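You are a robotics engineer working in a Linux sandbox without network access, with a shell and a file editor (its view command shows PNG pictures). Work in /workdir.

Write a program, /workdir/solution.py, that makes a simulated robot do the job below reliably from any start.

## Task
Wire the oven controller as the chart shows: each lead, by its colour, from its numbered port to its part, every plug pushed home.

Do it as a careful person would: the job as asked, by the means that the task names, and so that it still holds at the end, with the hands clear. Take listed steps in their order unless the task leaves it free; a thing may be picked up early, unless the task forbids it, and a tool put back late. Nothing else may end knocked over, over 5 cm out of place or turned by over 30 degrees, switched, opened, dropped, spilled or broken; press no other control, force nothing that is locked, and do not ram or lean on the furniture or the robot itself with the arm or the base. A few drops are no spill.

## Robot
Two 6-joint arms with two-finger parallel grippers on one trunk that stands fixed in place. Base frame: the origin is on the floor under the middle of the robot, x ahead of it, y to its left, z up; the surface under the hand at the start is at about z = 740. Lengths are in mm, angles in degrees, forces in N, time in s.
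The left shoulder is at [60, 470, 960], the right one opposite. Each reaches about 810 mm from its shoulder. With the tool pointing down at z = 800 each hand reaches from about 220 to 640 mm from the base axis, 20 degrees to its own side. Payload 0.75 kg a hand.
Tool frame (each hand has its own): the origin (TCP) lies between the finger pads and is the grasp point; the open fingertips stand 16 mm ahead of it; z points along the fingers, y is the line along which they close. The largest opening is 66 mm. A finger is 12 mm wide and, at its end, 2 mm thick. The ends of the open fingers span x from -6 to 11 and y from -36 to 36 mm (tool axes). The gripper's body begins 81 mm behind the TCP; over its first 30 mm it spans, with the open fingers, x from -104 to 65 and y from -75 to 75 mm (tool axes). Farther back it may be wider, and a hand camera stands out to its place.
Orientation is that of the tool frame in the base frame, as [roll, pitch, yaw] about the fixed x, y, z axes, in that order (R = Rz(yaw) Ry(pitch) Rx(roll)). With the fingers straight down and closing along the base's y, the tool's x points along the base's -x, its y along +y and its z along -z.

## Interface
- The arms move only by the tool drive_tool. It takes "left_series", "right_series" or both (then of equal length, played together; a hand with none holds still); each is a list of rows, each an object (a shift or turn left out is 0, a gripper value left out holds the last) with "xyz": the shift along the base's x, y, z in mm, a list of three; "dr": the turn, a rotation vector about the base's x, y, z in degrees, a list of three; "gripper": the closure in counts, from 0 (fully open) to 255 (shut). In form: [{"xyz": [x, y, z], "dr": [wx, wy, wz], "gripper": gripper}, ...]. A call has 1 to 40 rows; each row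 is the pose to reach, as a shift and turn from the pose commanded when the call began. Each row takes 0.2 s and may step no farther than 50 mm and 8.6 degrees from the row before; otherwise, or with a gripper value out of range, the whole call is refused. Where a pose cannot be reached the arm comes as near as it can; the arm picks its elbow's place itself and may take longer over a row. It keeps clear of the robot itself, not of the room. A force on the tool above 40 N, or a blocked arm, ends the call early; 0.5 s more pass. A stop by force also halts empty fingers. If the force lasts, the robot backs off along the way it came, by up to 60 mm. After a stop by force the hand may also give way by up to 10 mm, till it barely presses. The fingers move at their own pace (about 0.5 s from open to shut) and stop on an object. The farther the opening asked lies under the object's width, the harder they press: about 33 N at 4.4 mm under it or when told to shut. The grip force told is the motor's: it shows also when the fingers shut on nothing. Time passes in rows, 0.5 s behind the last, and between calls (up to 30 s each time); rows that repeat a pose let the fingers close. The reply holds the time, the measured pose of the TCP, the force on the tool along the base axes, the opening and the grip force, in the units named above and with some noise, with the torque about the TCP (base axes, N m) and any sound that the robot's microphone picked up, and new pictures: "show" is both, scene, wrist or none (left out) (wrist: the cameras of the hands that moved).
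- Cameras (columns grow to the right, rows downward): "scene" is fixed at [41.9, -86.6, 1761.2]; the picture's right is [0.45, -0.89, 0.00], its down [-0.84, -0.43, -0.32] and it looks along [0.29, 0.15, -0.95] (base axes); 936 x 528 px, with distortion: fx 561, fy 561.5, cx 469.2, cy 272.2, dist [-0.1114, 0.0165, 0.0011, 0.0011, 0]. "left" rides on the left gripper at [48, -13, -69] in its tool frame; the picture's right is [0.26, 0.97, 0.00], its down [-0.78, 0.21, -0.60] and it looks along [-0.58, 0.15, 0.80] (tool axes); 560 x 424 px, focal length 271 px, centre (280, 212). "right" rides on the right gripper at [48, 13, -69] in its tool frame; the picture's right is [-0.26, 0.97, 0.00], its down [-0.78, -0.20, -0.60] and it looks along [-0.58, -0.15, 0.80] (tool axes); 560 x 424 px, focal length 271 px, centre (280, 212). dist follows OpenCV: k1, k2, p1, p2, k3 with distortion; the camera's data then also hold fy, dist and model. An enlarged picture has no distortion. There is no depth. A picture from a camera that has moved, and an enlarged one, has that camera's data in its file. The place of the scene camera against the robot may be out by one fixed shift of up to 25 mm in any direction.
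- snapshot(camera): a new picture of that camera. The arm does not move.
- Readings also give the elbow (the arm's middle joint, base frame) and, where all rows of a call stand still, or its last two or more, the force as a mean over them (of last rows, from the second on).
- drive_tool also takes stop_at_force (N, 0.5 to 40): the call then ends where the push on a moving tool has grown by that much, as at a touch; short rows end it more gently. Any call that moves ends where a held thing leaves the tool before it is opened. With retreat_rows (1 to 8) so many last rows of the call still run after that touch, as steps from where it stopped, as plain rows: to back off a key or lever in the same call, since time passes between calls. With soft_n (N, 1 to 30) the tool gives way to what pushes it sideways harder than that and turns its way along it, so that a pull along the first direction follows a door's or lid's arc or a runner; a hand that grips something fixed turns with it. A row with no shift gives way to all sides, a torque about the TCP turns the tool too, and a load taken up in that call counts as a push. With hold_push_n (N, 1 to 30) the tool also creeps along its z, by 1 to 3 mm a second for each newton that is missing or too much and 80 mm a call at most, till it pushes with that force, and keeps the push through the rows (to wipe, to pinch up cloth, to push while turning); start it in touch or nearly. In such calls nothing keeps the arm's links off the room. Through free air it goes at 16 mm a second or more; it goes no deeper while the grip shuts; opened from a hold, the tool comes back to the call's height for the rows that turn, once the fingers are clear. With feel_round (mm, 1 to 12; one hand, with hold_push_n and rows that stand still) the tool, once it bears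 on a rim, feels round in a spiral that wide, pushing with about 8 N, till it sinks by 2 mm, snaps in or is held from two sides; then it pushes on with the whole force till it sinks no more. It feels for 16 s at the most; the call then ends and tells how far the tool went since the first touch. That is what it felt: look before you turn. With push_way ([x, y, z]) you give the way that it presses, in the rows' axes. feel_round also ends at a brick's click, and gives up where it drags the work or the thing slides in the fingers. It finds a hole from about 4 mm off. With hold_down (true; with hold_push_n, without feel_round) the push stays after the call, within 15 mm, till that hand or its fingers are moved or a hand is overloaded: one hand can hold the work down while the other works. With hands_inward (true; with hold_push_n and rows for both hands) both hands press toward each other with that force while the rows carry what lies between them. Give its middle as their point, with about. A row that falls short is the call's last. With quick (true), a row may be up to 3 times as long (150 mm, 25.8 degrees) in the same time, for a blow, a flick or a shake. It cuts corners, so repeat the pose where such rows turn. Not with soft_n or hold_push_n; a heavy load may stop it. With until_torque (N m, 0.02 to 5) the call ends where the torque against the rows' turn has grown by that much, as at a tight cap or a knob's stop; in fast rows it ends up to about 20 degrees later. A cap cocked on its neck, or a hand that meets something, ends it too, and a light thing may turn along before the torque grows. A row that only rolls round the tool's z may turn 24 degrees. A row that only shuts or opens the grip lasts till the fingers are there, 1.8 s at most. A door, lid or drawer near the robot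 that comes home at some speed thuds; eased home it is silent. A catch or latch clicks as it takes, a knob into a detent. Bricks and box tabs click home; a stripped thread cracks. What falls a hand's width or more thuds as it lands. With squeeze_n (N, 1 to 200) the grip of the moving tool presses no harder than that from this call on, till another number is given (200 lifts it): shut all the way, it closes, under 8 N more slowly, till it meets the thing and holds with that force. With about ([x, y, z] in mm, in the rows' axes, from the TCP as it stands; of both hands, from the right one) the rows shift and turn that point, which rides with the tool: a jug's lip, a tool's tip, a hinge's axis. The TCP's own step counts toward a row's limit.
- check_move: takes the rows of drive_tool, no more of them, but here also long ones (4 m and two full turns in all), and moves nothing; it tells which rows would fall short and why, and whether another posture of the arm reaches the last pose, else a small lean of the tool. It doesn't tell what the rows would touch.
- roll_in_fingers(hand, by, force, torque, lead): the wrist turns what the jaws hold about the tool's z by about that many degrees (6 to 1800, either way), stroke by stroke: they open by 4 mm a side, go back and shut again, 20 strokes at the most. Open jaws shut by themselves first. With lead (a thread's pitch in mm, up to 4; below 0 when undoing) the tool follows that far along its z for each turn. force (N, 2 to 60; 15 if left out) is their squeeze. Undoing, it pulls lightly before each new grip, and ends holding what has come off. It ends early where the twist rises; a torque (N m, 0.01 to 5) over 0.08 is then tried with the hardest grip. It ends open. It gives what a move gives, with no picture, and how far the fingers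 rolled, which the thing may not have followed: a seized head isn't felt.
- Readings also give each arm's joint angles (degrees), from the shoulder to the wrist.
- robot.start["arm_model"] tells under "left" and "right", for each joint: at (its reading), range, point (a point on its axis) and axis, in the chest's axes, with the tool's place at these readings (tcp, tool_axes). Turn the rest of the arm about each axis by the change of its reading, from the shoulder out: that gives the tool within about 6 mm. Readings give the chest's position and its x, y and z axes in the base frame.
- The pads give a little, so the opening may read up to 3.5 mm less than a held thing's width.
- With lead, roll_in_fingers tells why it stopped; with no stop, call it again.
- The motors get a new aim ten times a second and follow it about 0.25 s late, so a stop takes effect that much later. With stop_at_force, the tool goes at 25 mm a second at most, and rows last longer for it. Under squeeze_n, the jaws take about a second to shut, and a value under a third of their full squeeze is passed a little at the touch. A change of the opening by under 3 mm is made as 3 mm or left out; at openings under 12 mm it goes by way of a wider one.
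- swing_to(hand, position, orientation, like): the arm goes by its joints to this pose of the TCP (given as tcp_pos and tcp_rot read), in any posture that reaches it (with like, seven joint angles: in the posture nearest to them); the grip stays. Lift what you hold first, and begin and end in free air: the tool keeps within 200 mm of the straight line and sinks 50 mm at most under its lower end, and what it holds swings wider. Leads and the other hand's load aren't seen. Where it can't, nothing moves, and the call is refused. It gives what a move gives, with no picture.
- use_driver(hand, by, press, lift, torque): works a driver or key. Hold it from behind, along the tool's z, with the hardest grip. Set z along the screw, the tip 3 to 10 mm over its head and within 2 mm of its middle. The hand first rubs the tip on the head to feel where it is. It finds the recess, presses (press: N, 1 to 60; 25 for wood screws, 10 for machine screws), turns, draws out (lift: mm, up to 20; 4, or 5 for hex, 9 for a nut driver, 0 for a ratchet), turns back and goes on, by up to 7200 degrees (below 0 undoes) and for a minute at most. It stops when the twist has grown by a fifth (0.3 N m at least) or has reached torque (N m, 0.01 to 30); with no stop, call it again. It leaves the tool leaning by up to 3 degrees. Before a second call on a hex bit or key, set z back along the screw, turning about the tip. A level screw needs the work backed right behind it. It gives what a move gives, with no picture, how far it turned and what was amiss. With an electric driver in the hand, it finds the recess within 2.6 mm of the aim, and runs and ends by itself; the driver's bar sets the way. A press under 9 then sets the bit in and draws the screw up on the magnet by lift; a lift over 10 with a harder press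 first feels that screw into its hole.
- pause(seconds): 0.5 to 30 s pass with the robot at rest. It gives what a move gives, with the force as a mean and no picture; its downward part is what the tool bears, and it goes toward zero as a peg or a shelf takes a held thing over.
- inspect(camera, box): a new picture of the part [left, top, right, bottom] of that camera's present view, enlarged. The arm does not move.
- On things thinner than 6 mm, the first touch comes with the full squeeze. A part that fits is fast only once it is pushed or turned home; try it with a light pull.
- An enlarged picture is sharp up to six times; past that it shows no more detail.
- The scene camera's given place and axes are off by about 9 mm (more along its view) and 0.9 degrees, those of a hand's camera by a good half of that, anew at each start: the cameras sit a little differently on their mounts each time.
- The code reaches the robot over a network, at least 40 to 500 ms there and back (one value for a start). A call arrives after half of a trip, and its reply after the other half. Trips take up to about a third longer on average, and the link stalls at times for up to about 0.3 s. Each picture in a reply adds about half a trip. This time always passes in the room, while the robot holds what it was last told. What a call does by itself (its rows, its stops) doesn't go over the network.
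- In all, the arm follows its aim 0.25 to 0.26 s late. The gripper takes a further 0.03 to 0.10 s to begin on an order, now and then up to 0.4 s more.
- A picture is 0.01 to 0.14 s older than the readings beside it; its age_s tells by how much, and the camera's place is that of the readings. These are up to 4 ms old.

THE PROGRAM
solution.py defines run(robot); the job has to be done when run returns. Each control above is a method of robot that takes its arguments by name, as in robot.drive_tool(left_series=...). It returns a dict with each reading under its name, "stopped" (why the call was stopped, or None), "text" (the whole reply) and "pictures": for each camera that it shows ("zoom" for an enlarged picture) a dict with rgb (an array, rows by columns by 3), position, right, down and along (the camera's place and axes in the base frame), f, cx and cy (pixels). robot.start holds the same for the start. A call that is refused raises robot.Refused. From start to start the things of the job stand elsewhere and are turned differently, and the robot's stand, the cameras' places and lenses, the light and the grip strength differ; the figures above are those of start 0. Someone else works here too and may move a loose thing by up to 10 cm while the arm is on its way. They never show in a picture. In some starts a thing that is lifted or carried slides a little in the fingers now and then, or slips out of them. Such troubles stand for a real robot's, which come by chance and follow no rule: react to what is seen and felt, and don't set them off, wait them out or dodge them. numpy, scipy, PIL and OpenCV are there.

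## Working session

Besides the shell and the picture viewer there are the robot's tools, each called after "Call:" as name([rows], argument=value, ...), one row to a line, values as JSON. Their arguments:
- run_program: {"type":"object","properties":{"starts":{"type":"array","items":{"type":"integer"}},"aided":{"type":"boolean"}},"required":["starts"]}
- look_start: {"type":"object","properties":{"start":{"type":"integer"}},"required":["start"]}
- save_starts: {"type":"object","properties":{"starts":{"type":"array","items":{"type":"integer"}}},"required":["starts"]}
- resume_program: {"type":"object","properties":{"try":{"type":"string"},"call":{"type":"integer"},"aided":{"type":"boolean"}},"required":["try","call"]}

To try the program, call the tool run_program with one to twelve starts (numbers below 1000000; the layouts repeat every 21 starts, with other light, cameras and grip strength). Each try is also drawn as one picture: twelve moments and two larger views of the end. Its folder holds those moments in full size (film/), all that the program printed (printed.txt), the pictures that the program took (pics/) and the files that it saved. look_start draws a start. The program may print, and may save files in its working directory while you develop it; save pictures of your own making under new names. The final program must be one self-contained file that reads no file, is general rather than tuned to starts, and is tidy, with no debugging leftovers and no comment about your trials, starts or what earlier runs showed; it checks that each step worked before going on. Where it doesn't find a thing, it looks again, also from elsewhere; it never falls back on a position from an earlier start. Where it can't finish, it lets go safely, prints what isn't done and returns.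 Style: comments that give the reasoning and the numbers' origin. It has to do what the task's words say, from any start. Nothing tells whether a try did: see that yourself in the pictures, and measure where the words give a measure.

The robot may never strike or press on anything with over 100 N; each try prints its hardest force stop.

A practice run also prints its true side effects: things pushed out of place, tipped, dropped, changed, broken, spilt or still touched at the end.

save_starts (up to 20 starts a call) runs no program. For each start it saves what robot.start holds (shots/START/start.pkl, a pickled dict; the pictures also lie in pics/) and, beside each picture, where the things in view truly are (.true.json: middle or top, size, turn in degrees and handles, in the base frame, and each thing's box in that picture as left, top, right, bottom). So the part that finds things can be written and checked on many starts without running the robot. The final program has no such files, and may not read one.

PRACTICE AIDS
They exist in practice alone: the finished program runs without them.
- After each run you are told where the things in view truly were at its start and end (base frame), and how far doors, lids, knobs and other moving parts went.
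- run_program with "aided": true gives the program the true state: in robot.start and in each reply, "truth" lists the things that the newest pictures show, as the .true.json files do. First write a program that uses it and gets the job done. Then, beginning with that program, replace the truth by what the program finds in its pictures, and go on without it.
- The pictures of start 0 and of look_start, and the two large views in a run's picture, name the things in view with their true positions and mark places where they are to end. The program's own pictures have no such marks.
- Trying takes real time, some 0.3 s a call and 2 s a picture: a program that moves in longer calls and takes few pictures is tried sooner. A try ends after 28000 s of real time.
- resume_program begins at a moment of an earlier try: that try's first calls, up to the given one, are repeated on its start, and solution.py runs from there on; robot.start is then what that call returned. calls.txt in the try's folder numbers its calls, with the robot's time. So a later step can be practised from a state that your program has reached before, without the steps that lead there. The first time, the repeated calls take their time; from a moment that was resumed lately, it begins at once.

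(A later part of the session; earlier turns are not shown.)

```bash
cd /workdir && cat src/g_plan.py
```

```text
# ---------------------------------------------------------------- planning

OPEN_TO_PICK, OPEN_TO_LET_GO = 28.0, 22.0  # mm; 7 and 4 mm of air beside the barrel
TABLE_FRONT, TABLE_ENDS = -290, (-670, 600)  # x and y in the board's frame
# The hand's x, z and lean in a hoist. The lead is 490 mm long from the fingers on, and the more the hand
# leans, the straighter it hangs. Being stiff, it hangs 50 mm behind the fingers. Drawing back while
# paying out lays the far plug over so that it points forward.
RISING = ((-130, 220, 20), (-130, 380, 45), (-130, 550, 70))
CROSSING = (-90, 560, 70)
PAYING_OUT = ((-55, 490, 65), (-170, 410, 50), (-250, 280, 25), (-220, 130, 10))


class Table:
    """What the hand cameras last saw lying in front of the board."""

    def __init__(self):
        self.plugs = []  # the newest first
        self.last_y = {}  # colour: where to begin looking for a plug that has gone missing
        self.colours = {colour: np.zeros(TopView.SHAPE, np.float32) for colour in COLOURS}
        self.fresh = {colour: np.zeros(TopView.SHAPE, np.float32) for colour in COLOURS}  # seen since that lead moved

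    def note(self, top):
        found = top.plugs()

        def gone(old):
            return (any(new.colour == old.colour and apart(old.pose, new.pose) < 15 for new in found)
                    or top.shows(old.pose) and top.plug_score(old.colour, flat(old.pose))[0] < 0.6)
        for old in filter(gone, self.plugs):
            self.forget(old)
        self.plugs = found + self.plugs
        for colour, shares in top.colours.items():
            self.colours[colour][top.seen] = shares[top.seen]
            self.fresh[colour][top.seen] = 1

    def stir(self, colour):
        """This lead is being moved, so where its cord was tells nothing any more."""
        self.colours[colour][:] = self.fresh[colour][:] = 0

    def known(self, colour, spot):
        """Whether this spot has been seen since any of the other leads moved."""
        corners = list(product((-15, 15), repeat=2))
        return all(TopView.at(seen, flat(spot), corners).min() > 0.5
                   for other, seen in self.fresh.items() if other != colour)

    def others(self, plug):
        return [other for other in self.plugs if apart(other.pose, plug.pose) > BARREL_RADIUS]

    def forget(self, plug):
        self.plugs = self.others(plug)
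        self.last_y[plug.colour] = plug.pose[1, 3]

    def beside(self, plug, place):
        """How far to either side of place, which is on this plug, the axis of another one passes."""
        axis = spaced(SLEEVE_END * X, PIN_TIP * X, 12)
        points = [point for other in self.others(plug) for point in carry(inv(place) @ other.pose, axis)]
        return min((abs(y) for x, y, _ in points if abs(x) < 10), default=np.inf)

    def clutter(self, colour, places, xs, ys):
        """The part of this patch of a plug's frame that other leads cover, for each place."""
        others = np.max([shares for other, shares in self.colours.items() if other != colour], axis=0)
        return TopView.at(others, places, [(x, y) for x in xs for y in ys]).mean(1)


def threat(places, socket, other):
    """0 to 1 for plugs lying at these places: how much the cord from socket to other
    is in the way. It runs like a Bezier arch, 130 mm deep over a span of 320 and 165
    over 225, and hangs in the air for the first 100 mm, where it would come between the fingers."""
    t, span = np.linspace(-0.05, 0.5, 12), SOCKETS[other] - SOCKETS[socket]
    x = SLEEVE_END - BARREL_HALF - 4 * (250 - 0.38 * abs(span)) * t * (1 - t)
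    y = SOCKETS[socket] + span * t * t * (3 - 2 * t)
    away = np.hypot(places[..., :1] - x, places[..., 1:2] - y) / (18 + 20 * t)
    return (np.interp(t, (0.2, 0.35), (1, 0.5)) * np.exp(-0.5 * away ** 2)).max(-1)


# A move goes to the socket, or else to the spot. A hoist also has a landing: the y for the lead's other plug.
Move = namedtuple("Move", "cost plug arm grip socket spot landing", defaults=[None])
Bay = namedtuple("Bay", "side edge")  # the table from side * y = edge outward; side 1 is the left


class End:
    """The places where one end of a lead can be, the present one first: what it costs to
    put it there and to take it from there in each way, and to leave it there for good."""

    def __init__(self, places, putting, taking, leaving, seated):
        self.places, self.leaving, self.seated = np.array(places), np.array(leaving), np.array(seated)
        self.putting, self.taking = np.float32(putting), np.float32(taking)


class Planner:
    """Chooses the next move. Neither arm reaches far past the middle and a cord is short, so
    a lead walks to its sockets plug by plug, and changes hands on the table. Costs are in
    units of strain."""

    # The hand's lean, and its heading against the plug's. Leaning lifts the hand's body over the boxes.
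    GRIPS = [*product((0, 8, 15, 20, 25, 30), [0]), *product((0, 15), (180, -180))]
    LAY_ROLLS = (0, -10, 10, -20, 20)
    MOVE = 2.5  # the cost of any move
    # Spots keep 58 mm from the table's edges, and so far from the face that the hand clears the boxes.
    XS, YS = range(TABLE_FRONT + 58, -111, 20), range(TABLE_ENDS[0] + 58, TABLE_ENDS[1] - 58, 24)

    def __init__(self, arms, table, chart, wired):
        self.table, self.chart, self.wired = table, chart, wired
        self.failures = Counter()  # for each lead, arm and grip
        self.used = []  # the colour and the spot of each plug that was laid down
        self.hoists = Counter()  # for each lead
        self.farthest = {}  # for each lead and side: how far out both its plugs have been since its last hoist
        self.spots = np.array([pose((x, y, BARREL_RADIUS), heading)
                               for x, y, heading in product(self.XS, self.YS, (0, -25, 25, -55, 55))])
        self.ways = [(arm, grip) for arm in arms for grip in self.GRIPS]
        self.laying = self.winding(self.spots) + [self.lay_costs(arm, self.spots, self.hold(grip)).min(0)
                                                  for arm, grip in self.ways]
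        self.picking = {side: self.pick_costs(side) for side in (-1, 1)}
        self.hanging = {arm: np.array([max(arm.strain(arm.aloft(y, *stage)) for stage in (CROSSING, PAYING_OUT[0]))
                                       for y in self.YS]) for arm in arms}

    # ------------------------------------------------------------ what the arms can do

    @staticmethod
    def hold(grip, along=-2.0):
        return grip_on_plug(grip[0], along, grip[1])

    def winding(self, plugs):
        """For each way, infinite for the plugs that it holds only after a whole turn of the wrist.
        Carrying a plug from one side of that limit to the other would twist a loop into its cord."""
        turned = [heading_of(plugs) + grip[1] - arm.facing(plugs[..., :3, 3])[1] for arm, grip in self.ways]
        return np.where(np.abs(turned) > 180, np.inf, 0)

    def lay_costs(self, arm, spots, hold):
        """For each roll about the plug's axis, which lets an arm reach farther sideways."""
        return np.array([arm.strain(spots @ pose(roll=roll) @ hold) + (roll / 28) ** 2 for roll in self.LAY_ROLLS])

    def pick_costs(self, side):
        """For each way and spot. The cord is stiff enough to swing a plug that is
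        let go by up to 60 degrees, towards pointing away from its partner."""
        costs = np.array([self.winding(plugs) + [arm.strain(plugs @ self.hold(grip)) for arm, grip in self.ways]
                          for plugs in (self.spots @ pose(heading=side * swing) for swing in (5, 30, 55))])
        return np.minimum(costs, costs.min(0) + 2 * self.MOVE).mean(0)

    def room(self, tool, opening, socket=None):
        """A cost for the hand coming within 10 mm of the board or its plugs, but for the one in socket."""
        free = clearance(tool, hand_points(opening), self.wired.keys() - {socket})
        return np.inf if free < 2 else (max(0, 10 - free) / 6) ** 2

    def lift(self, arm, plug, hold):
        """The cost of picking up with this hold on the plug, and the best roll. A roll
        takes the wrist off straight, but one fingertip then slides on the table."""
        options = [(np.inf, 0)]
        for roll in (0, -12, 12):
            tool = plug @ pose(roll=roll) @ hold
            cost = arm.strain(np.array([tool, shifted(tool, 45 * Z)])).max() + (roll / 12) ** 2
            if cost < min(options)[0]:
                options.append((cost + self.room(tool, OPEN_TO_PICK), roll))
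        return min(options)

    def lifting(self, plug, begun=None):
        """The cost of picking this plug up in each way. One that has failed before is
        dearer; near ties go to the arm that has begun to move this plug."""
        ready = begun.arm if begun and apart(begun.plug.pose, plug.pose) < 25 else None
        return self.winding(plug.pose) + [self.lift(arm, plug.pose, self.hold(grip))[0] - (arm is ready)
                                          + self.failures[plug.colour, arm.side, grip] for arm, grip in self.ways]

    def entry(self, arm, socket, hold):
        """The cost of plugging in with this hold on the plug, and the best roll."""
        options = [(np.inf, 0)]
        for roll in range(-35, 36, 7):
            before, home = (in_line(socket, depth, roll) @ hold for depth in (-25, HOME))
            cost = 2.5 * (arm.strain(np.array([before, home])).max() + (roll / 28) ** 2)
            if cost < min(options)[0]:
                options.append((cost + self.room(home, OPEN_TO_LET_GO, socket), roll))
        return min(options)

    # ------------------------------------------------------------ which lead is next

    def free_sockets(self, colour):
        return sorted((socket for socket in self.chart[colour] if socket not in self.wired), key=SOCKETS.get)

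    def loose(self, colour):
        """The lead's loose plugs as far as they are known, from right to left like its free sockets."""
        newest = [plug for plug in self.table.plugs if plug.colour == colour][:len(self.free_sockets(colour))]
        return sorted(newest, key=lambda plug: plug.pose[1, 3])

    def all_found(self, colour):
        return len(self.loose(colour)) == len(self.free_sockets(colour))

    def hooked(self, colour, side):
        """Whether this lead has come back from this side since it was hoisted. Then
        it hangs on another, and pulling it away again would only tighten the tangle."""
        out = min(side * plug.pose[1, 3] for plug in self.loose(colour))
        key = colour, side, self.hoists[colour]
        self.farthest[key] = max(out, self.farthest.get(key, out))
        return out < self.farthest[key] - 40

    def stuck(self, colour, side):
        """Whether it is no use trying any longer to get this lead out to this side."""
        moves = sum(lead == colour for lead, _ in self.used)
        return self.hooked(colour, side) and self.hoists[colour] >= 3 or moves >= 9

    def staging(self, order):
        """A loose plug that gets under a wired cord links with it when it is lifted. So each
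        lead has to wait clear of the stretch of table that those before it will use.
        Gives the effort for this order, and a bay for each lead that has to make way."""
        ys = {colour: np.array([plug.pose[1, 3] for plug in self.loose(colour)]) for colour in order}
        effort, bays, edges = 0, {}, {1: -np.inf, -1: -np.inf}
        for rank, colour in enumerate(order):
            effort += 10 * rank * (len(ys[colour]) == 1)  # what is begun is finished first
            side = 1 if ys[colour].mean() > ys[order[0]].mean() else -1
            out, stuck = np.sort(side * ys[colour]), self.stuck(colour, side)
            passed = sum(side * ys[earlier].mean() > out.mean() for earlier in order[:rank])
            effort += 10 * passed  # crossing another lead could link the two
            if out[0] < edges[side] - 20:  # plugs do not stay quite where they are laid
                if not stuck:
                    bays[colour] = Bay(side, edges[side])
                parked = np.maximum(out, edges[side] + 52 * np.arange(len(out)))
                effort += (4 if stuck else 1) * np.sum((parked > out + 20) + (parked - out) / 200)
                effort += max(0, parked[-1] - max(side * y for y in self.YS)) / 20
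                edges[side] = parked[-1] + 52
            sockets = np.array([SOCKETS[name] for name in self.chart[colour]])
            for side in edges:
                edges[side] = max(edges[side], *side * ys[colour], *side * sockets + 50)
        return effort, bays

    def next_lead(self, colours):
        """Of these, the lead to move next, and its bay if it only makes way. The outermost goes first."""
        order = min(permutations(colours), key=lambda order: self.staging(order)[0])
        bays = self.staging(order)[1]
        log('order', order, bays, [(c, s) for c in colours for s in (1, -1) if self.hooked(c, s)])
        return bays.popitem() if bays else (order[0], None)

    # ------------------------------------------------------------ the moves of one lead

    def untidiness(self, colour, hoisted=False):
        """For each spot: cords under the plug or the fingers, other plugs near, a cord left askew or hanging
        off the table. A spot that this lead has used before gets dearer, so that no plan goes round in circles."""
        places = flat(self.spots)
        cost = 8 * self.table.clutter(colour, places, np.arange(-24, 44, 4), np.arange(-12, 13, 4))
        cost += 8 * self.table.clutter(colour, places, np.arange(-12, 13, 3), np.arange(-21, 22, 3))
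        for sockets in self.chart.values():
            if all(socket in self.wired for socket in sockets):
                cost += 3 * np.maximum(*(threat(places, *ends) for ends in permutations(sockets)))
        along = np.array([[x, 0, 0, 1] for x in (-40, -10, 15, 40)], float).T
        for other in (plug for plug in self.table.plugs if not (hoisted and plug.colour == colour)):
            offsets = (self.spots @ along)[..., None] - (other.pose @ along)[:, None]
            cost += (np.maximum(0, 45 - np.linalg.norm(offsets, axis=1).min((1, 2))) / 10) ** 2
        for lead, spot in self.used:
            cost += (lead == colour) * np.exp(-((places - flat(spot))[:, :2] ** 2).sum(1) / 30 ** 2)
        return cost + (places[:, 2] / 60) ** 2 + (np.maximum(0, -195 - places[:, 0]) / 50) ** 2

    def end(self, colour, socket, side, untidy, bay):
        """The End of a lead that belongs in this socket."""
        never = np.full(len(self.ways), np.inf)
        if socket in self.wired:
            return End([in_line(socket)], np.c_[never], np.c_[never], [0], [True])
        plug = self.loose(colour)[self.free_sockets(colour).index(socket)]
        goal = [SOCKETS[name] for name in self.chart[colour]] if bay is None else bay.side * (bay.edge + np.r_[0, 60])
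        (_, y, heading), ys = flat(self.spots).T, [plug.pose[1, 3], *goal]
        keep = ((min(ys) - 70 < y) & (y < max(ys) + 70) & (side * heading > -40)
                & (untidy + self.laying.min(0) < 8))
        places = np.array([plug.pose, in_line(socket), *self.spots[keep]])
        # A lean of 25 degrees clears the boxes best and still lets the camera see the socket.
        entering = [np.inf if grip[1] or bay
                    else self.entry(arm, socket, self.hold(grip))[0] + ((grip[0] - 25) / 20) ** 2
                    for arm, grip in self.ways]
        seated = np.arange(len(places)) == 1
        leaving = np.where(seated, 0, np.inf)
        if bay:  # at its edge, and so far forward that the cord stays on the table
            x, y, _ = flat(places).T
            past = bay.side * y - bay.edge
            leaving = np.maximum(past / 100, -past / 2) + np.maximum(0, max(self.XS) - x) / 50
        return End(places, self.MOVE + np.c_[never, entering, (self.laying + untidy)[:, keep]],
                   np.c_[self.lifting(plug), never, self.picking[side][:, keep]], leaving, seated)

    @staticmethod
    def cord_costs(mover, partner, side, sockets):
        """For mover arriving at each place while partner is at each of its own. The cord needs some of
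        its length for its bends: past 340 mm it tugs at a seated partner, or drags a loose one along.
        Near the table's edge, where the cord hangs over, it does so sooner and could pull the plug off.
        Swapping the ends over would twist a loop into the cord, so mover keeps to its side."""
        tails = [(end.places @ np.r_[SLEEVE_END, 0, 0, 1])[:, :2] for end in (mover, partner)]
        offset = tails[0][:, None] - tails[1]
        length = np.linalg.norm(offset, axis=2)
        tug = np.where(length > 345, np.inf, (np.maximum(0, length - 300) / 45) ** 2)
        slack = np.interp(partner.places[:, 0, 3] - TABLE_FRONT, (20, 110), (240, 320))
        cost = np.where(partner.seated, tug, (np.maximum(0, length - slack) / 25) ** 2)
        cost += np.clip((45 - side * offset[..., 1]) / 15, 0, 3.5) ** 2
        cost[mover.seated] += 3 * threat(flat(partner.places), *sockets)
        cost[:, partner.seated] += 3 * threat(flat(mover.places), *sockets[::-1])[:, None]
        cost[np.ix_(mover.seated, partner.seated)] = 0
        return np.float32(cost)

    def walk(self, colour, bay, begun):
        """The first move of the lead's cheapest way into its sockets, or into the bay, plug by
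        plug. It is found backward from the goal, over all pairs of places of the two ends."""
        sockets, untidy = sorted(self.chart[colour], key=SOCKETS.get), self.untidiness(colour)
        right, left = (self.end(colour, socket, side, untidy, bay) for socket, side in zip(sockets, (-1, 1)))
        to_go = np.float32(right.leaving[:, None] + left.leaving)
        ends = [(right, sockets[0], to_go, self.cord_costs(right, left, -1, sockets)),
                (left, sockets[1], to_go.T, self.cord_costs(left, right, 1, sockets[::-1]))]
        for end, _, rest, cord in ends * 5:
            arriving = rest + cord
            for putting, taking in zip(end.putting, end.taking):
                np.minimum(rest, taking[:, None] + (putting[:, None] + arriving).min(0), out=rest)
        moves = []
        for plug, (end, socket, rest, cord) in zip(self.loose(colour), (e for e in ends if e[1] not in self.wired)):
            costs = self.lifting(plug, begun)[:, None] + end.putting + (rest + cord)[:, 0]
            way, place = np.unravel_index(costs.argmin(), costs.shape)
            goal = (socket, None) if end.seated[place] else (None, end.places[place])
            moves.append(Move(costs.min(), plug, *self.ways[way], *goal))
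        return min(moves, key=lambda move: move.cost)

    def hoist(self, colour, bay, begun):
        """The best move that lifts the whole lead by one plug and lays it out anew in
        the front row of spots, in the bay or towards its sockets. The plugs come to
        lie 120 mm apart, the far one within 35 mm of its aim."""
        x, ys, heading = flat(self.spots).T
        row = (x == max(self.XS)) & (heading == 0)
        ys = ys[row]
        if bay:
            off = np.maximum((bay.side * ys - bay.edge) / 100, (bay.edge - bay.side * ys) / 20)
        else:
            off = np.abs(ys - np.mean([SOCKETS[socket] for socket in self.chart[colour]])) / 200
        untidy, scatter = self.untidiness(colour, True)[row], np.exp(-((ys[:, None] - ys) / 35) ** 2)
        # Past the last spot, where the table ends, is worse than on top of another plug.
        landing = off + 12 + scatter @ (np.minimum(untidy, 8) - 12) / scatter.sum(1).max()
        spacing = ((np.abs(ys[:, None] - ys) - 120) / 15) ** 2
        laying = (self.laying[:, row] + untidy + off)[..., None] + landing + spacing
        laying += np.array([self.hanging[arm] for arm, _ in self.ways])[:, None]
        moves = []
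        for plug in self.loose(colour):
            # Held back to front, the cord would hang down ahead of the hand, over the board.
            rising = [np.inf if grip[1] else arm.strain(arm.aloft(plug.pose[1, 3], *RISING[-1]))
                      for arm, grip in self.ways]
            costs = (self.lifting(plug, begun) + rising)[:, None, None] + laying + np.abs(ys - plug.pose[1, 3]) / 300
            way, held, far = np.unravel_index(costs.argmin(), costs.shape)
            moves.append(Move(costs.min(), plug, *self.ways[way], None, self.spots[row][held], ys[far]))
        return min(moves, key=lambda move: move.cost)

    def next_move(self, colour, bay=None, begun=None):
        """The leads lie through one another, so each is hoisted first, and again if it gets hooked.
        A hoist also fetches a plug that is out of reach or out of sight."""
        plans = [self.walk] * self.all_found(colour) + [self.hoist] * (len(self.free_sockets(colour)) == 2)
        if not self.hoists[colour] or bay and self.hooked(colour, bay.side):
            plans.reverse()
        for plan in plans:
            move = plan(colour, bay, begun)
            if np.isfinite(move.cost):
                return move
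        for plug in self.loose(colour):
            self.table.forget(plug)  # it may have been seen wrongly
        raise Trouble(f"no hand can get at the {colour} plugs")

    def refuge(self, move):
        """A clear spot near where this move's plug lay."""
        away = np.linalg.norm((self.spots - move.plug.pose)[:, :3, 3], axis=1)
        laying = self.laying[self.ways.index((move.arm, move.grip))]
        return self.spots[np.argmin(laying + self.untidiness(move.plug.colour) + away / 25)]
```

```bash
cd /workdir && cat src/h_job.py
```

```text
# ---------------------------------------------------------------- the job


class Job:
    MOST_MOVES, MOST_TROUBLES = 90, 20  # making way, walking and plugging in take about 25 moves

    def __init__(self, robot):
        self.robot = robot
        self.arms = [Arm(robot, side) for side in ("left", "right")]
        self.busy = set(self.arms)  # the arms that are not parked
        self.table = Table()
        self.chart = {}  # colour: its port and its part
        self.wired = {}  # socket: the colour of the plug in it
        self.snapped = set()  # the sockets whose plug was heard going home
        self.snags = Counter()  # how often each lead has held a hand back
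        self.presses = Counter()  # for each socket and arm; the arms take turns where both reach
        self.planner = None
        self.random = np.random.default_rng(0)

    # ------------------------------------------------------------ looking

    def find_bearings(self):
        """Finds the board in the scene picture and then in each hand's, which also
        shows how the arm's readings are off."""
        scene = self.robot.start["pictures"]["scene"]
        for attempt in range(6):
            calibration = Calibration(*find_board(View(scene), attempt))
            for arm in self.arms:
                arm.calibration = calibration
            if all(arm.wake(attempt) for arm in self.arms):
                return
            for arm, side in zip(self.arms, (1, -1)):
                arm.go(inv(arm.board()) @ hand_pose((280 + 40 * (attempt % 2), side * (300 - 30 * attempt), 1000)))
            scene = self.robot.snapshot(camera="scene")["pictures"]["scene"]
        raise Trouble("the hand cameras do not find their fingers and the board")

    def use(self, arm):
        """Parks the other arm high over its own end of the table."""
        for other in self.busy - {arm}:
            place = np.array([-215, 450 if other.side == "left" else -590, 220])
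            other.travel(hand_pose(place, other.facing(place)[1]))
        self.busy = {arm} - {None}

    def look(self, arm):
        view = arm.picture()
        located = arm.locate(view, self.wired)
        top = TopView(view, arm.camera(), located)
        self.table.note(top)
        log('plugs', *[f'{p.colour[0]}{flat(p.pose).round()}' for p in self.table.plugs])
        return top

    def look_at(self, arm, place, height=Arm.TRAVEL_Z):
        self.use(arm)
        arm.travel(arm.outlook(place * [1, 1, 0], height), WIDEST)
        return self.look(arm)

    def nearest_arm(self, y):
        left, right = self.arms
        return left if carry(left.board(), y * Y)[1] > 0 else right

    def seek(self, colour):
        """Looks over the table, outward from where the lead was last, until its loose plugs are found."""
        near = self.table.last_y.get(colour, 0)
        for height in (200, 130):
            unseen = np.array([*product(range(TABLE_FRONT + 10, -20, 40), range(*TABLE_ENDS, 40), [0])])
            while len(unseen) and not self.planner.all_found(colour):
                place = unseen[np.argmin(np.linalg.norm(unseen - (-200, near, 0), axis=1))]
                top = self.look_at(self.nearest_arm(place[1]), place + self.random.uniform(-20, 20, 3), height)
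                away = np.linalg.norm(unseen - place, axis=1)
                unseen = unseen[(away > 0) & ~(top.covers(unseen, 45) & (away < height))]
        if not self.planner.all_found(colour):
            if self.planner.loose(colour):  # the missing plug may hang over the table's edge, or lie under cords
                move = self.planner.next_move(colour)
                self.carry_out(move, self.look_at(move.arm, move.plug.pose[:3, 3]))
            raise Trouble(f"a {colour} plug is nowhere to be seen")

    def survey(self):
        """Two pictures from each hand cover the stretch of table in front of the board."""
        for arm, side in zip(self.arms, (1, -1)):
            for y in (150, 340):
                arm.travel(hand_pose((-215, carry(inv(arm.board()), side * y * Y)[1], 230)))
                self.look(arm)
        self.busy = set()  # each now stands well on its own side

    def review(self):
        """Looks at the waiting leads again: the one just hoisted or wired may have dragged them along."""
        for plug in sorted(self.table.plugs, key=lambda plug: plug.pose[1, 3]):
            if self.planner.free_sockets(plug.colour) and not self.table.known(plug.colour, plug.pose):
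                self.look_at(self.nearest_arm(plug.pose[1, 3]), plug.pose[:3, 3], 200)

    def look_up_chart(self):
        """Reads the chart over the top of the board, with the fingers raised out of the way."""
        middle = np.array([250, 20, 150])
        for (x, y), (arm, side) in product(((310, 200), (380, 120), (400, 270)), zip(self.arms, (1, -1))):
            self.use(arm)
            place = carry(inv(arm.board()), (x, side * y, 1160))
            arm.travel(hand_pose(place, np.degrees(np.arctan2(*(middle - place)[1::-1])), 52))
            arm.locate(arm.picture(), self.wired)
            view = arm.enlarged(arm.camera(), middle, (150, 110))  # the card, with 100 mm to spare on each side
            mask_fingers(view, arm.mount, arm.opening)
            chart = read_chart(view, arm.camera())
            if chart:
                return chart
        raise Trouble("the chart could not be read")

    # ------------------------------------------------------------ handling

    def pick(self, move, top):
        """Lifts the plug. Gives the tool's pose in its frame, and whether other cords were near."""
        arm, colour = move.arm, move.plug.colour
        rolled = pose(roll=self.planner.lift(arm, move.plug.pose, Planner.hold(move.grip))[1])
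        arm.go(shifted(move.plug.pose, 47 * Z) @ rolled @ Planner.hold(move.grip), opening=OPEN_TO_PICK)
        view = arm.picture()
        arm.locate(view, self.wired)
        place = find_lying(view, arm.camera(), move.plug)
        if place is None:
            raise Trouble(f"the {colour} plug is not under the hand")
        cords = Cords(Plug(colour, place), [top, TopView(view, arm.camera())])
        along, aside = cords.way_in(self.random)
        log('cords', cords.near(), along, aside, cords.any_height.sum(), cords.low.sum())
        dump('cords.pkl', (NOW['call'], cords.any_height, cords.low, along, aside))
        hold = Planner.hold(move.grip, along)

        def over(height, aside=0):
            return place @ pose((0, aside, height)) @ rolled @ hold

        # The fingers come down shut and open just over the barrel. So they comb any
        # cord that hangs there aside, instead of closing round it together with the plug.
        arm.open_to(0)
        arm.go(over(40, aside), over(15, aside), pace=15)
        # Beside a close neighbour they open less, so that a tip goes down between the two.
        opening = np.clip(self.table.beside(move.plug, place @ pose(along * X)), 16, OPEN_TO_PICK)
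        arm.open_to(opening)
        if apart(over(14), arm.tool()) > (opening - 2 * BARREL_RADIUS) / 5:
            arm.go(over(13))
        arm.go(over(0.5))
        self.table.forget(move.plug)
        self.table.stir(colour)
        arm.open_to(0)
        log('at grasp', gap(arm.tool() @ inv(hold), place @ rolled), opening, arm.opening)
        if not arm.holds():
            raise Trouble(f"the fingers closed to {arm.opening} mm, not on the {colour} barrel")
        if cords.near():
            self.draw_out(arm, colour, place @ rolled, hold)
        return hold, cords.near()

    def draw_out(self, arm, colour, plug, hold):
        """Slides the held plug out from under other cords, as far as there is room. Backward frees
        its pin; forward leaves a cord behind the fingers. After a snag the other way is tried first."""
        def fits(place):
            tool = place @ hold
            return arm.strain(tool) + self.planner.room(tool, OPEN_TO_PICK) < 3 and carry(place, PIN_TIP * X)[0] < -10

        for way in np.roll((-1, 1), self.snags[colour]):
            places = [shifted(plug @ pose(way * far * X), 14 * Z) for far in (55, 40, 25, 0)]
            log('draw', way, [fits(p) for p in places])
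            with suppress(HeldBack):
                return arm.creep(shifted(plug, 8 * Z) @ hold, next(filter(fits, places), places[-1]) @ hold)

    def lay(self, arm, colour, hold, spot, wary=False):
        """Lays the held plug on the spot, and looks where its cord has then pulled it."""
        roll = Planner.LAY_ROLLS[self.planner.lay_costs(arm, spot, hold).argmin()]
        # A rolled hand has to stay so high that its lower finger can open over the table.
        down = shifted(spot, (1 + 13 * np.sin(np.radians(abs(roll)))) * Z) @ pose(roll=roll) @ hold
        arm.travel(shifted(down, 22 * Z), wary=wary)
        arm.go(down, pace=12)
        self.let_go(arm)
        self.table.last_y[colour] = spot[1, 3]
        self.planner.used.append((colour, spot))
        self.look_at(arm, spot[:3, 3])

    def hoist(self, move, hold):
        """Lifts the plug until the whole lead hangs free, which draws it out of the others and takes
        any twist out of it. The other plug is then set down, and the cord is paid out in a loop."""
        arm, colour, y = move.arm, move.plug.colour, move.plug.pose[1, 3]
        self.planner.hoists[colour] += 1
        for plug in self.planner.loose(colour):
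            self.table.forget(plug)
        arm.creep(shifted(arm.tool(), 80 * Z), *(arm.aloft(y, *stage) for stage in RISING), within=20)
        arm.go(arm.aloft(move.landing, *CROSSING), pace=15)
        self.robot.pause(seconds=3)  # for the swing to die down
        for part, stage in zip((0, 0, 0.3, 1), PAYING_OUT):
            arm.go(arm.aloft(move.landing + part * (move.spot[1, 3] - move.landing), *stage), pace=15)
        self.lay(arm, colour, hold, move.spot)
        self.table.last_y[colour] = move.landing

    def plug_in(self, arm, colour, hold, socket, wary):
        """Lines the plug up by the hand's camera, which sees both it and the board, and pushes it in."""
        arm.travel(in_line(socket, -22, self.planner.entry(arm, socket, hold)[1]) @ hold, wary=wary)
        # The socket's mouth takes a pin that is 2 mm off; should it miss twice, the aim is varied.
        for aside in ((0, 0), (0, 0), (0, 1.5), (0, -1.5), (1.5, 0), (-1.5, 0)):
            held = inv(arm.find_held(colour, inv(hold)))
            cost, roll = self.planner.entry(arm, socket, held)
            log('entry', socket, cost, roll)
            if not np.isfinite(cost):
                raise Trouble(f"the {colour} plug has shifted too far in the fingers")
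            mouth = shifted(in_line(socket, 0, roll), (0, *aside))
            arm.go(shifted(mouth, -16 * X) @ held)
            arm.locate(arm.picture(), self.wired)
            if self.push(arm, socket, mouth, held, 0) > 6:
                self.wired[socket] = colour
                return self.let_go(arm)
            arm.go(shifted(mouth, -22 * X) @ held, push=0)
        raise Trouble(f"the {colour} plug does not enter {socket}")

    def push(self, arm, socket, mouth, hold, touch, opening=None):
        """Pushes a plug on in short steps until it snaps home, and gives the depth reached. mouth is its
        pose at depth 0, touch the depth at which the push begins; there the fingers close to opening."""
        stroke = Stroke(arm, mouth, hold)
        for short in (11, 6, 2):  # a run-up takes up the joints' play
            stroke.go_to(touch - short)
        if opening:
            arm.open_to(opening)
        force = 0.0
        for _ in range(stroke.MOST_WIGGLES + 30):
            before = stroke.depth()
            reply = stroke.go_to(before + 3, force)
            depth = stroke.depth()
            log('PUSH', force, np.r_[depth, stroke.aside()[1:]], 0.0, reply.get('heard'), arm.force, stroke.wiggles)
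            if "snap" in (reply.get("heard") or ""):
                self.snapped.add(socket)
                if not reply["stopped"]:  # it snaps up to 2 mm before the barrel meets the face
                    reply = stroke.go_to(depth + 3, np.clip(force + 3, 22, 28))
                break
            on_the_face = depth < min(5, before + 1) and force > 7
            if reply["stopped"] or depth > stroke.END or stroke.wiggles == stroke.MOST_WIGGLES or on_the_face:
                break
            force = np.clip(force + 1.2 * (before + 3 - depth), 0, stroke.firmest())  # the arm gives by a mm for 1.2 N
            stroke.wiggles += depth < before + 1 and force == stroke.firmest()
        if not reply["stopped"]:
            arm.ease_off()
        return stroke.depth()

    def reach_for(self, socket, hold, depth):
        """Brings the open fingers of the better placed arm to this hold on a plug
        that is so deep in the socket. Gives the arm, and the plug's pose at depth 0."""
        arm = min(self.arms, key=lambda arm: self.planner.entry(arm, socket, hold)[0] + 4 * self.presses[socket, arm])
        roll = self.planner.entry(arm, socket, hold)[1]
        plug = in_line(socket, depth, roll)
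        self.use(arm)
        arm.travel(plug @ pose(28 * Z) @ hold, OPEN_TO_LET_GO)
        arm.locate(arm.picture(), self.wired)
        arm.go(plug @ hold)
        return arm, in_line(socket, 0, roll)

    def press_home(self, socket, standing):
        """Pushes a plug that stands out by its shoulder, with the fingers round the
        sleeve: there it cannot slide through them. Near 20 degrees' lean their front edges are upright."""
        hold = grip_on_plug(18, -BARREL_HALF - 5)
        arm, mouth = self.reach_for(socket, hold, HOME - standing - 14)
        self.presses[socket, arm] += 1
        self.push(arm, socket, mouth, hold, HOME - standing, 2 * SLEEVE_RADII[0] - 0.5)
        self.let_go(arm)
        return arm

    def unplug(self, socket, standing):
        """Draws out a plug that will not go home, as when a cord is caught under
        its shoulder. It goes far enough back for that cord to slip off the pin, and is laid down."""
        grip, depth = (25, 0), HOME - standing
        hold = Planner.hold(grip)
        arm, mouth = self.reach_for(socket, hold, depth)
        arm.open_to(2 * BARREL_RADIUS - 4.5)  # the full squeeze; yet fingers that slip off cannot tear at the cord
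        for pull in range(0, 33, 4):
            arm.go(shifted(mouth, (depth - 8) * X) @ hold, push=-pull)
            depth = (inv(mouth) @ arm.tool() @ inv(hold))[0, 3]
            log('PULL', pull, depth, arm.opening, arm.force)
            if depth < 10 or not arm.holds():  # the socket grips only the last 20 mm of the pin's way
                break
        if depth >= 10 or not arm.holds():
            return self.let_go(arm)
        plug = Plug(self.strike_off(socket), lying(in_line(socket, -60)))
        with suppress(HeldBack):
            arm.go(shifted(mouth, -10 * X) @ hold, push=0)
            arm.creep(shifted(mouth, -60 * X) @ hold)
        self.put_down(Move(0, plug, arm, grip, None, None), hold, False)

    def let_go(self, arm):
        """Opens and rises clear, first back along the fingers."""
        arm.open_to(max(OPEN_TO_LET_GO, arm.opening))
        clear = shifted(arm.tool(), -20 * arm.tool()[:3, 2])
        arm.go(clear, shifted(clear, 25 * Z), push=0)

    def carry_out(self, move, top):
        """Makes the move. If it fails, the hand is emptied and that grip becomes dearer."""
        arm, colour = move.arm, move.plug.colour
        hold = Planner.hold(move.grip)
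        try:
            hold, wary = self.pick(move, top)
            if move.landing is not None:
                self.hoist(move, hold)
            elif move.socket is None:
                self.lay(arm, colour, hold, move.spot, wary)
            else:
                self.plug_in(arm, colour, hold, move.socket, wary)
        except Trouble as trouble:
            caught = isinstance(trouble, HeldBack)
            self.snags[colour] += caught
            self.planner.failures[colour, arm.side, move.grip] += 0.7
            self.put_down(move, hold, caught)
            raise

    def put_down(self, move, hold, caught):
        """Gets rid of the plug after a failure. If its cord is caught, only the way back is safe."""
        arm = move.arm
        for spot in [self.planner.refuge(move), move.plug.pose @ pose((-15, 0, 4))][caught:]:
            if arm.holds() and (arm.tool() @ inv(hold))[2, 3] > 4 * BARREL_RADIUS:
                with suppress(HeldBack):
                    return self.lay(arm, move.plug.colour, hold, spot, wary=caught)
        self.let_go(arm)

    # ------------------------------------------------------------ checking

    def standing_out(self, top, socket):
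        """How far the plug in this socket is from home, or None if the picture does not show it there."""
        def shows(points):
            return top.view.shows(top.view.pixels(top.camera, points)) & (points[:, 0] < 0.5)

        if top is None or not top.located:
            return None
        guess = in_line(socket, HOME - 4)
        plug = find_barrel(top.view, top.camera, self.wired[socket], guess, (9, 0.8, 1.5), shows, 0.6)
        log('seat', socket, None if plug is None else -BARREL_HALF - plug[0, 3])
        return None if plug is None else -BARREL_HALF - plug[0, 3]

    def strike_off(self, socket):
        """Notes that the socket is empty again. Gives the colour of the plug that was in it."""
        colour = self.wired.pop(socket)
        self.snapped.discard(socket)
        self.table.last_y[colour] = SOCKETS[socket]
        return colour

    def secure(self, socket, arm, top=None):
        """Sees to it that this plug is home, or else left to be plugged in anew.
        Gives the last view, which may serve for the next socket."""
        standing, heard = self.standing_out(top, socket), False
        for presses in range(4):
            for aside, height in ((0, 105), (45, 105), (-45, 105), (0, 150)):
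                if standing is None:
                    top = self.look_at(arm, np.array([-55, SOCKETS[socket] + aside, 0]), height)
                    standing = self.standing_out(top, socket)
            if standing is None:
                self.strike_off(socket)
                return top
            # The pictures tell the gap to about 1 mm, and a cord in it keeps it at 3. A plug is
            # pressed if in doubt. One that was never heard going home is judged more strictly.
            heard = heard or socket in self.snapped
            if presses:
                allowed = 1.8 if heard else 1.0
            else:
                allowed = 0.9 if heard else -np.inf
            if standing < allowed:
                self.snapped.add(socket)
                return top
            self.snapped.discard(socket)
            if presses < 3:
                arm, standing = self.press_home(socket, standing), None
        self.unplug(socket, standing)
        raise Trouble(f"the plug in {socket} does not go home")

    def check_all(self):
        """Later leads may have tugged at earlier ones, so every plug is looked at again."""
        top = None
        for socket in sorted(self.wired, key=SOCKETS.get):
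            near = top is not None and abs(top.camera[1, 3] - SOCKETS[socket]) < 140
            top = self.secure(socket, self.nearest_arm(SOCKETS[socket]), top if near else None)

    # ------------------------------------------------------------ the whole

    def advance(self, colour, bay):
        """One move of this lead, planned again after fresh looks at where it ends and begins."""
        looked = top = None
        for looks in range(9):
            self.seek(colour)
            move = self.planner.next_move(colour, bay, looked)
            log('MOVE', move.plug.colour, flat(move.plug.pose), move.arm.side, move.grip, move.socket or flat(move.spot), move.cost, bay and tuple(map(round, bay)), '' if move.landing is None else f'HOIST {move.landing}')
            if move.spot is not None and looks < 3 and not self.table.known(colour, move.spot):
                looked = None
                self.look_at(move.arm, move.spot[:3, 3], 200)
            elif looked and self.busy == {looked.arm} == {move.arm} and apart(looked.plug.pose, move.plug.pose) < 25:
                self.carry_out(move, top)
                if move.socket:
                    self.secure(move.socket, move.arm)
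                if move.landing is not None or not self.planner.free_sockets(colour):
                    self.review()
                return
            else:
                looked, top = move, self.look_at(move.arm, move.plug.pose[:3, 3])
        raise Trouble(f"the {colour} plugs do not lie still")

    def wire(self):
        self.find_bearings()
        self.survey()
        self.chart = self.look_up_chart()
        self.planner = Planner(self.arms, self.table, self.chart, self.wired)
        self.work()

    def work(self):
        """Move by move, each planned from what was last seen, until every plug is seen to be home."""
        troubles, colour = Counter(), None
        for _ in range(self.MOST_MOVES):
            try:
                open_leads = [lead for lead in self.chart if self.planner.free_sockets(lead)]
                if not open_leads:
                    self.check_all()
                    if len(self.snapped) == len(SOCKETS):
                        return
                    continue
                # A lead that keeps giving trouble waits until the others are done.
                least = min(troubles[lead] // 4 for lead in open_leads)
                hopeful = [lead for lead in open_leads if troubles[lead] // 4 == least]
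                for colour in hopeful:
                    self.seek(colour)
                if all(map(self.planner.all_found, hopeful)):
                    colour, bay = self.planner.next_lead(hopeful)
                    self.advance(colour, bay)
            except Trouble as trouble:
                print("Trying again:", trouble)
                log('TROUBLE', trouble)
                troubles[colour] += 1
                if sum(troubles.values()) > self.MOST_TROUBLES:
                    break

    def finish(self):
        """Takes the hands away and tells what is left undone."""
        for arm in self.busy:
            with suppress(Trouble):
                if arm.holds():
                    self.let_go(arm)
        with suppress(Trouble):
            self.use(None)
        undone = [socket for socket in SOCKETS if socket not in self.snapped]
        print(f"Not done: no plug is known to be home in {', '.join(undone)}." if undone else "All ten plugs are home.")


def run(robot):
    job = Job(robot)
    try:
        job.wire()
    except (Trouble, robot.Refused) as trouble:
        print("Giving up:", trouble)
    finally:
        job.finish()
```

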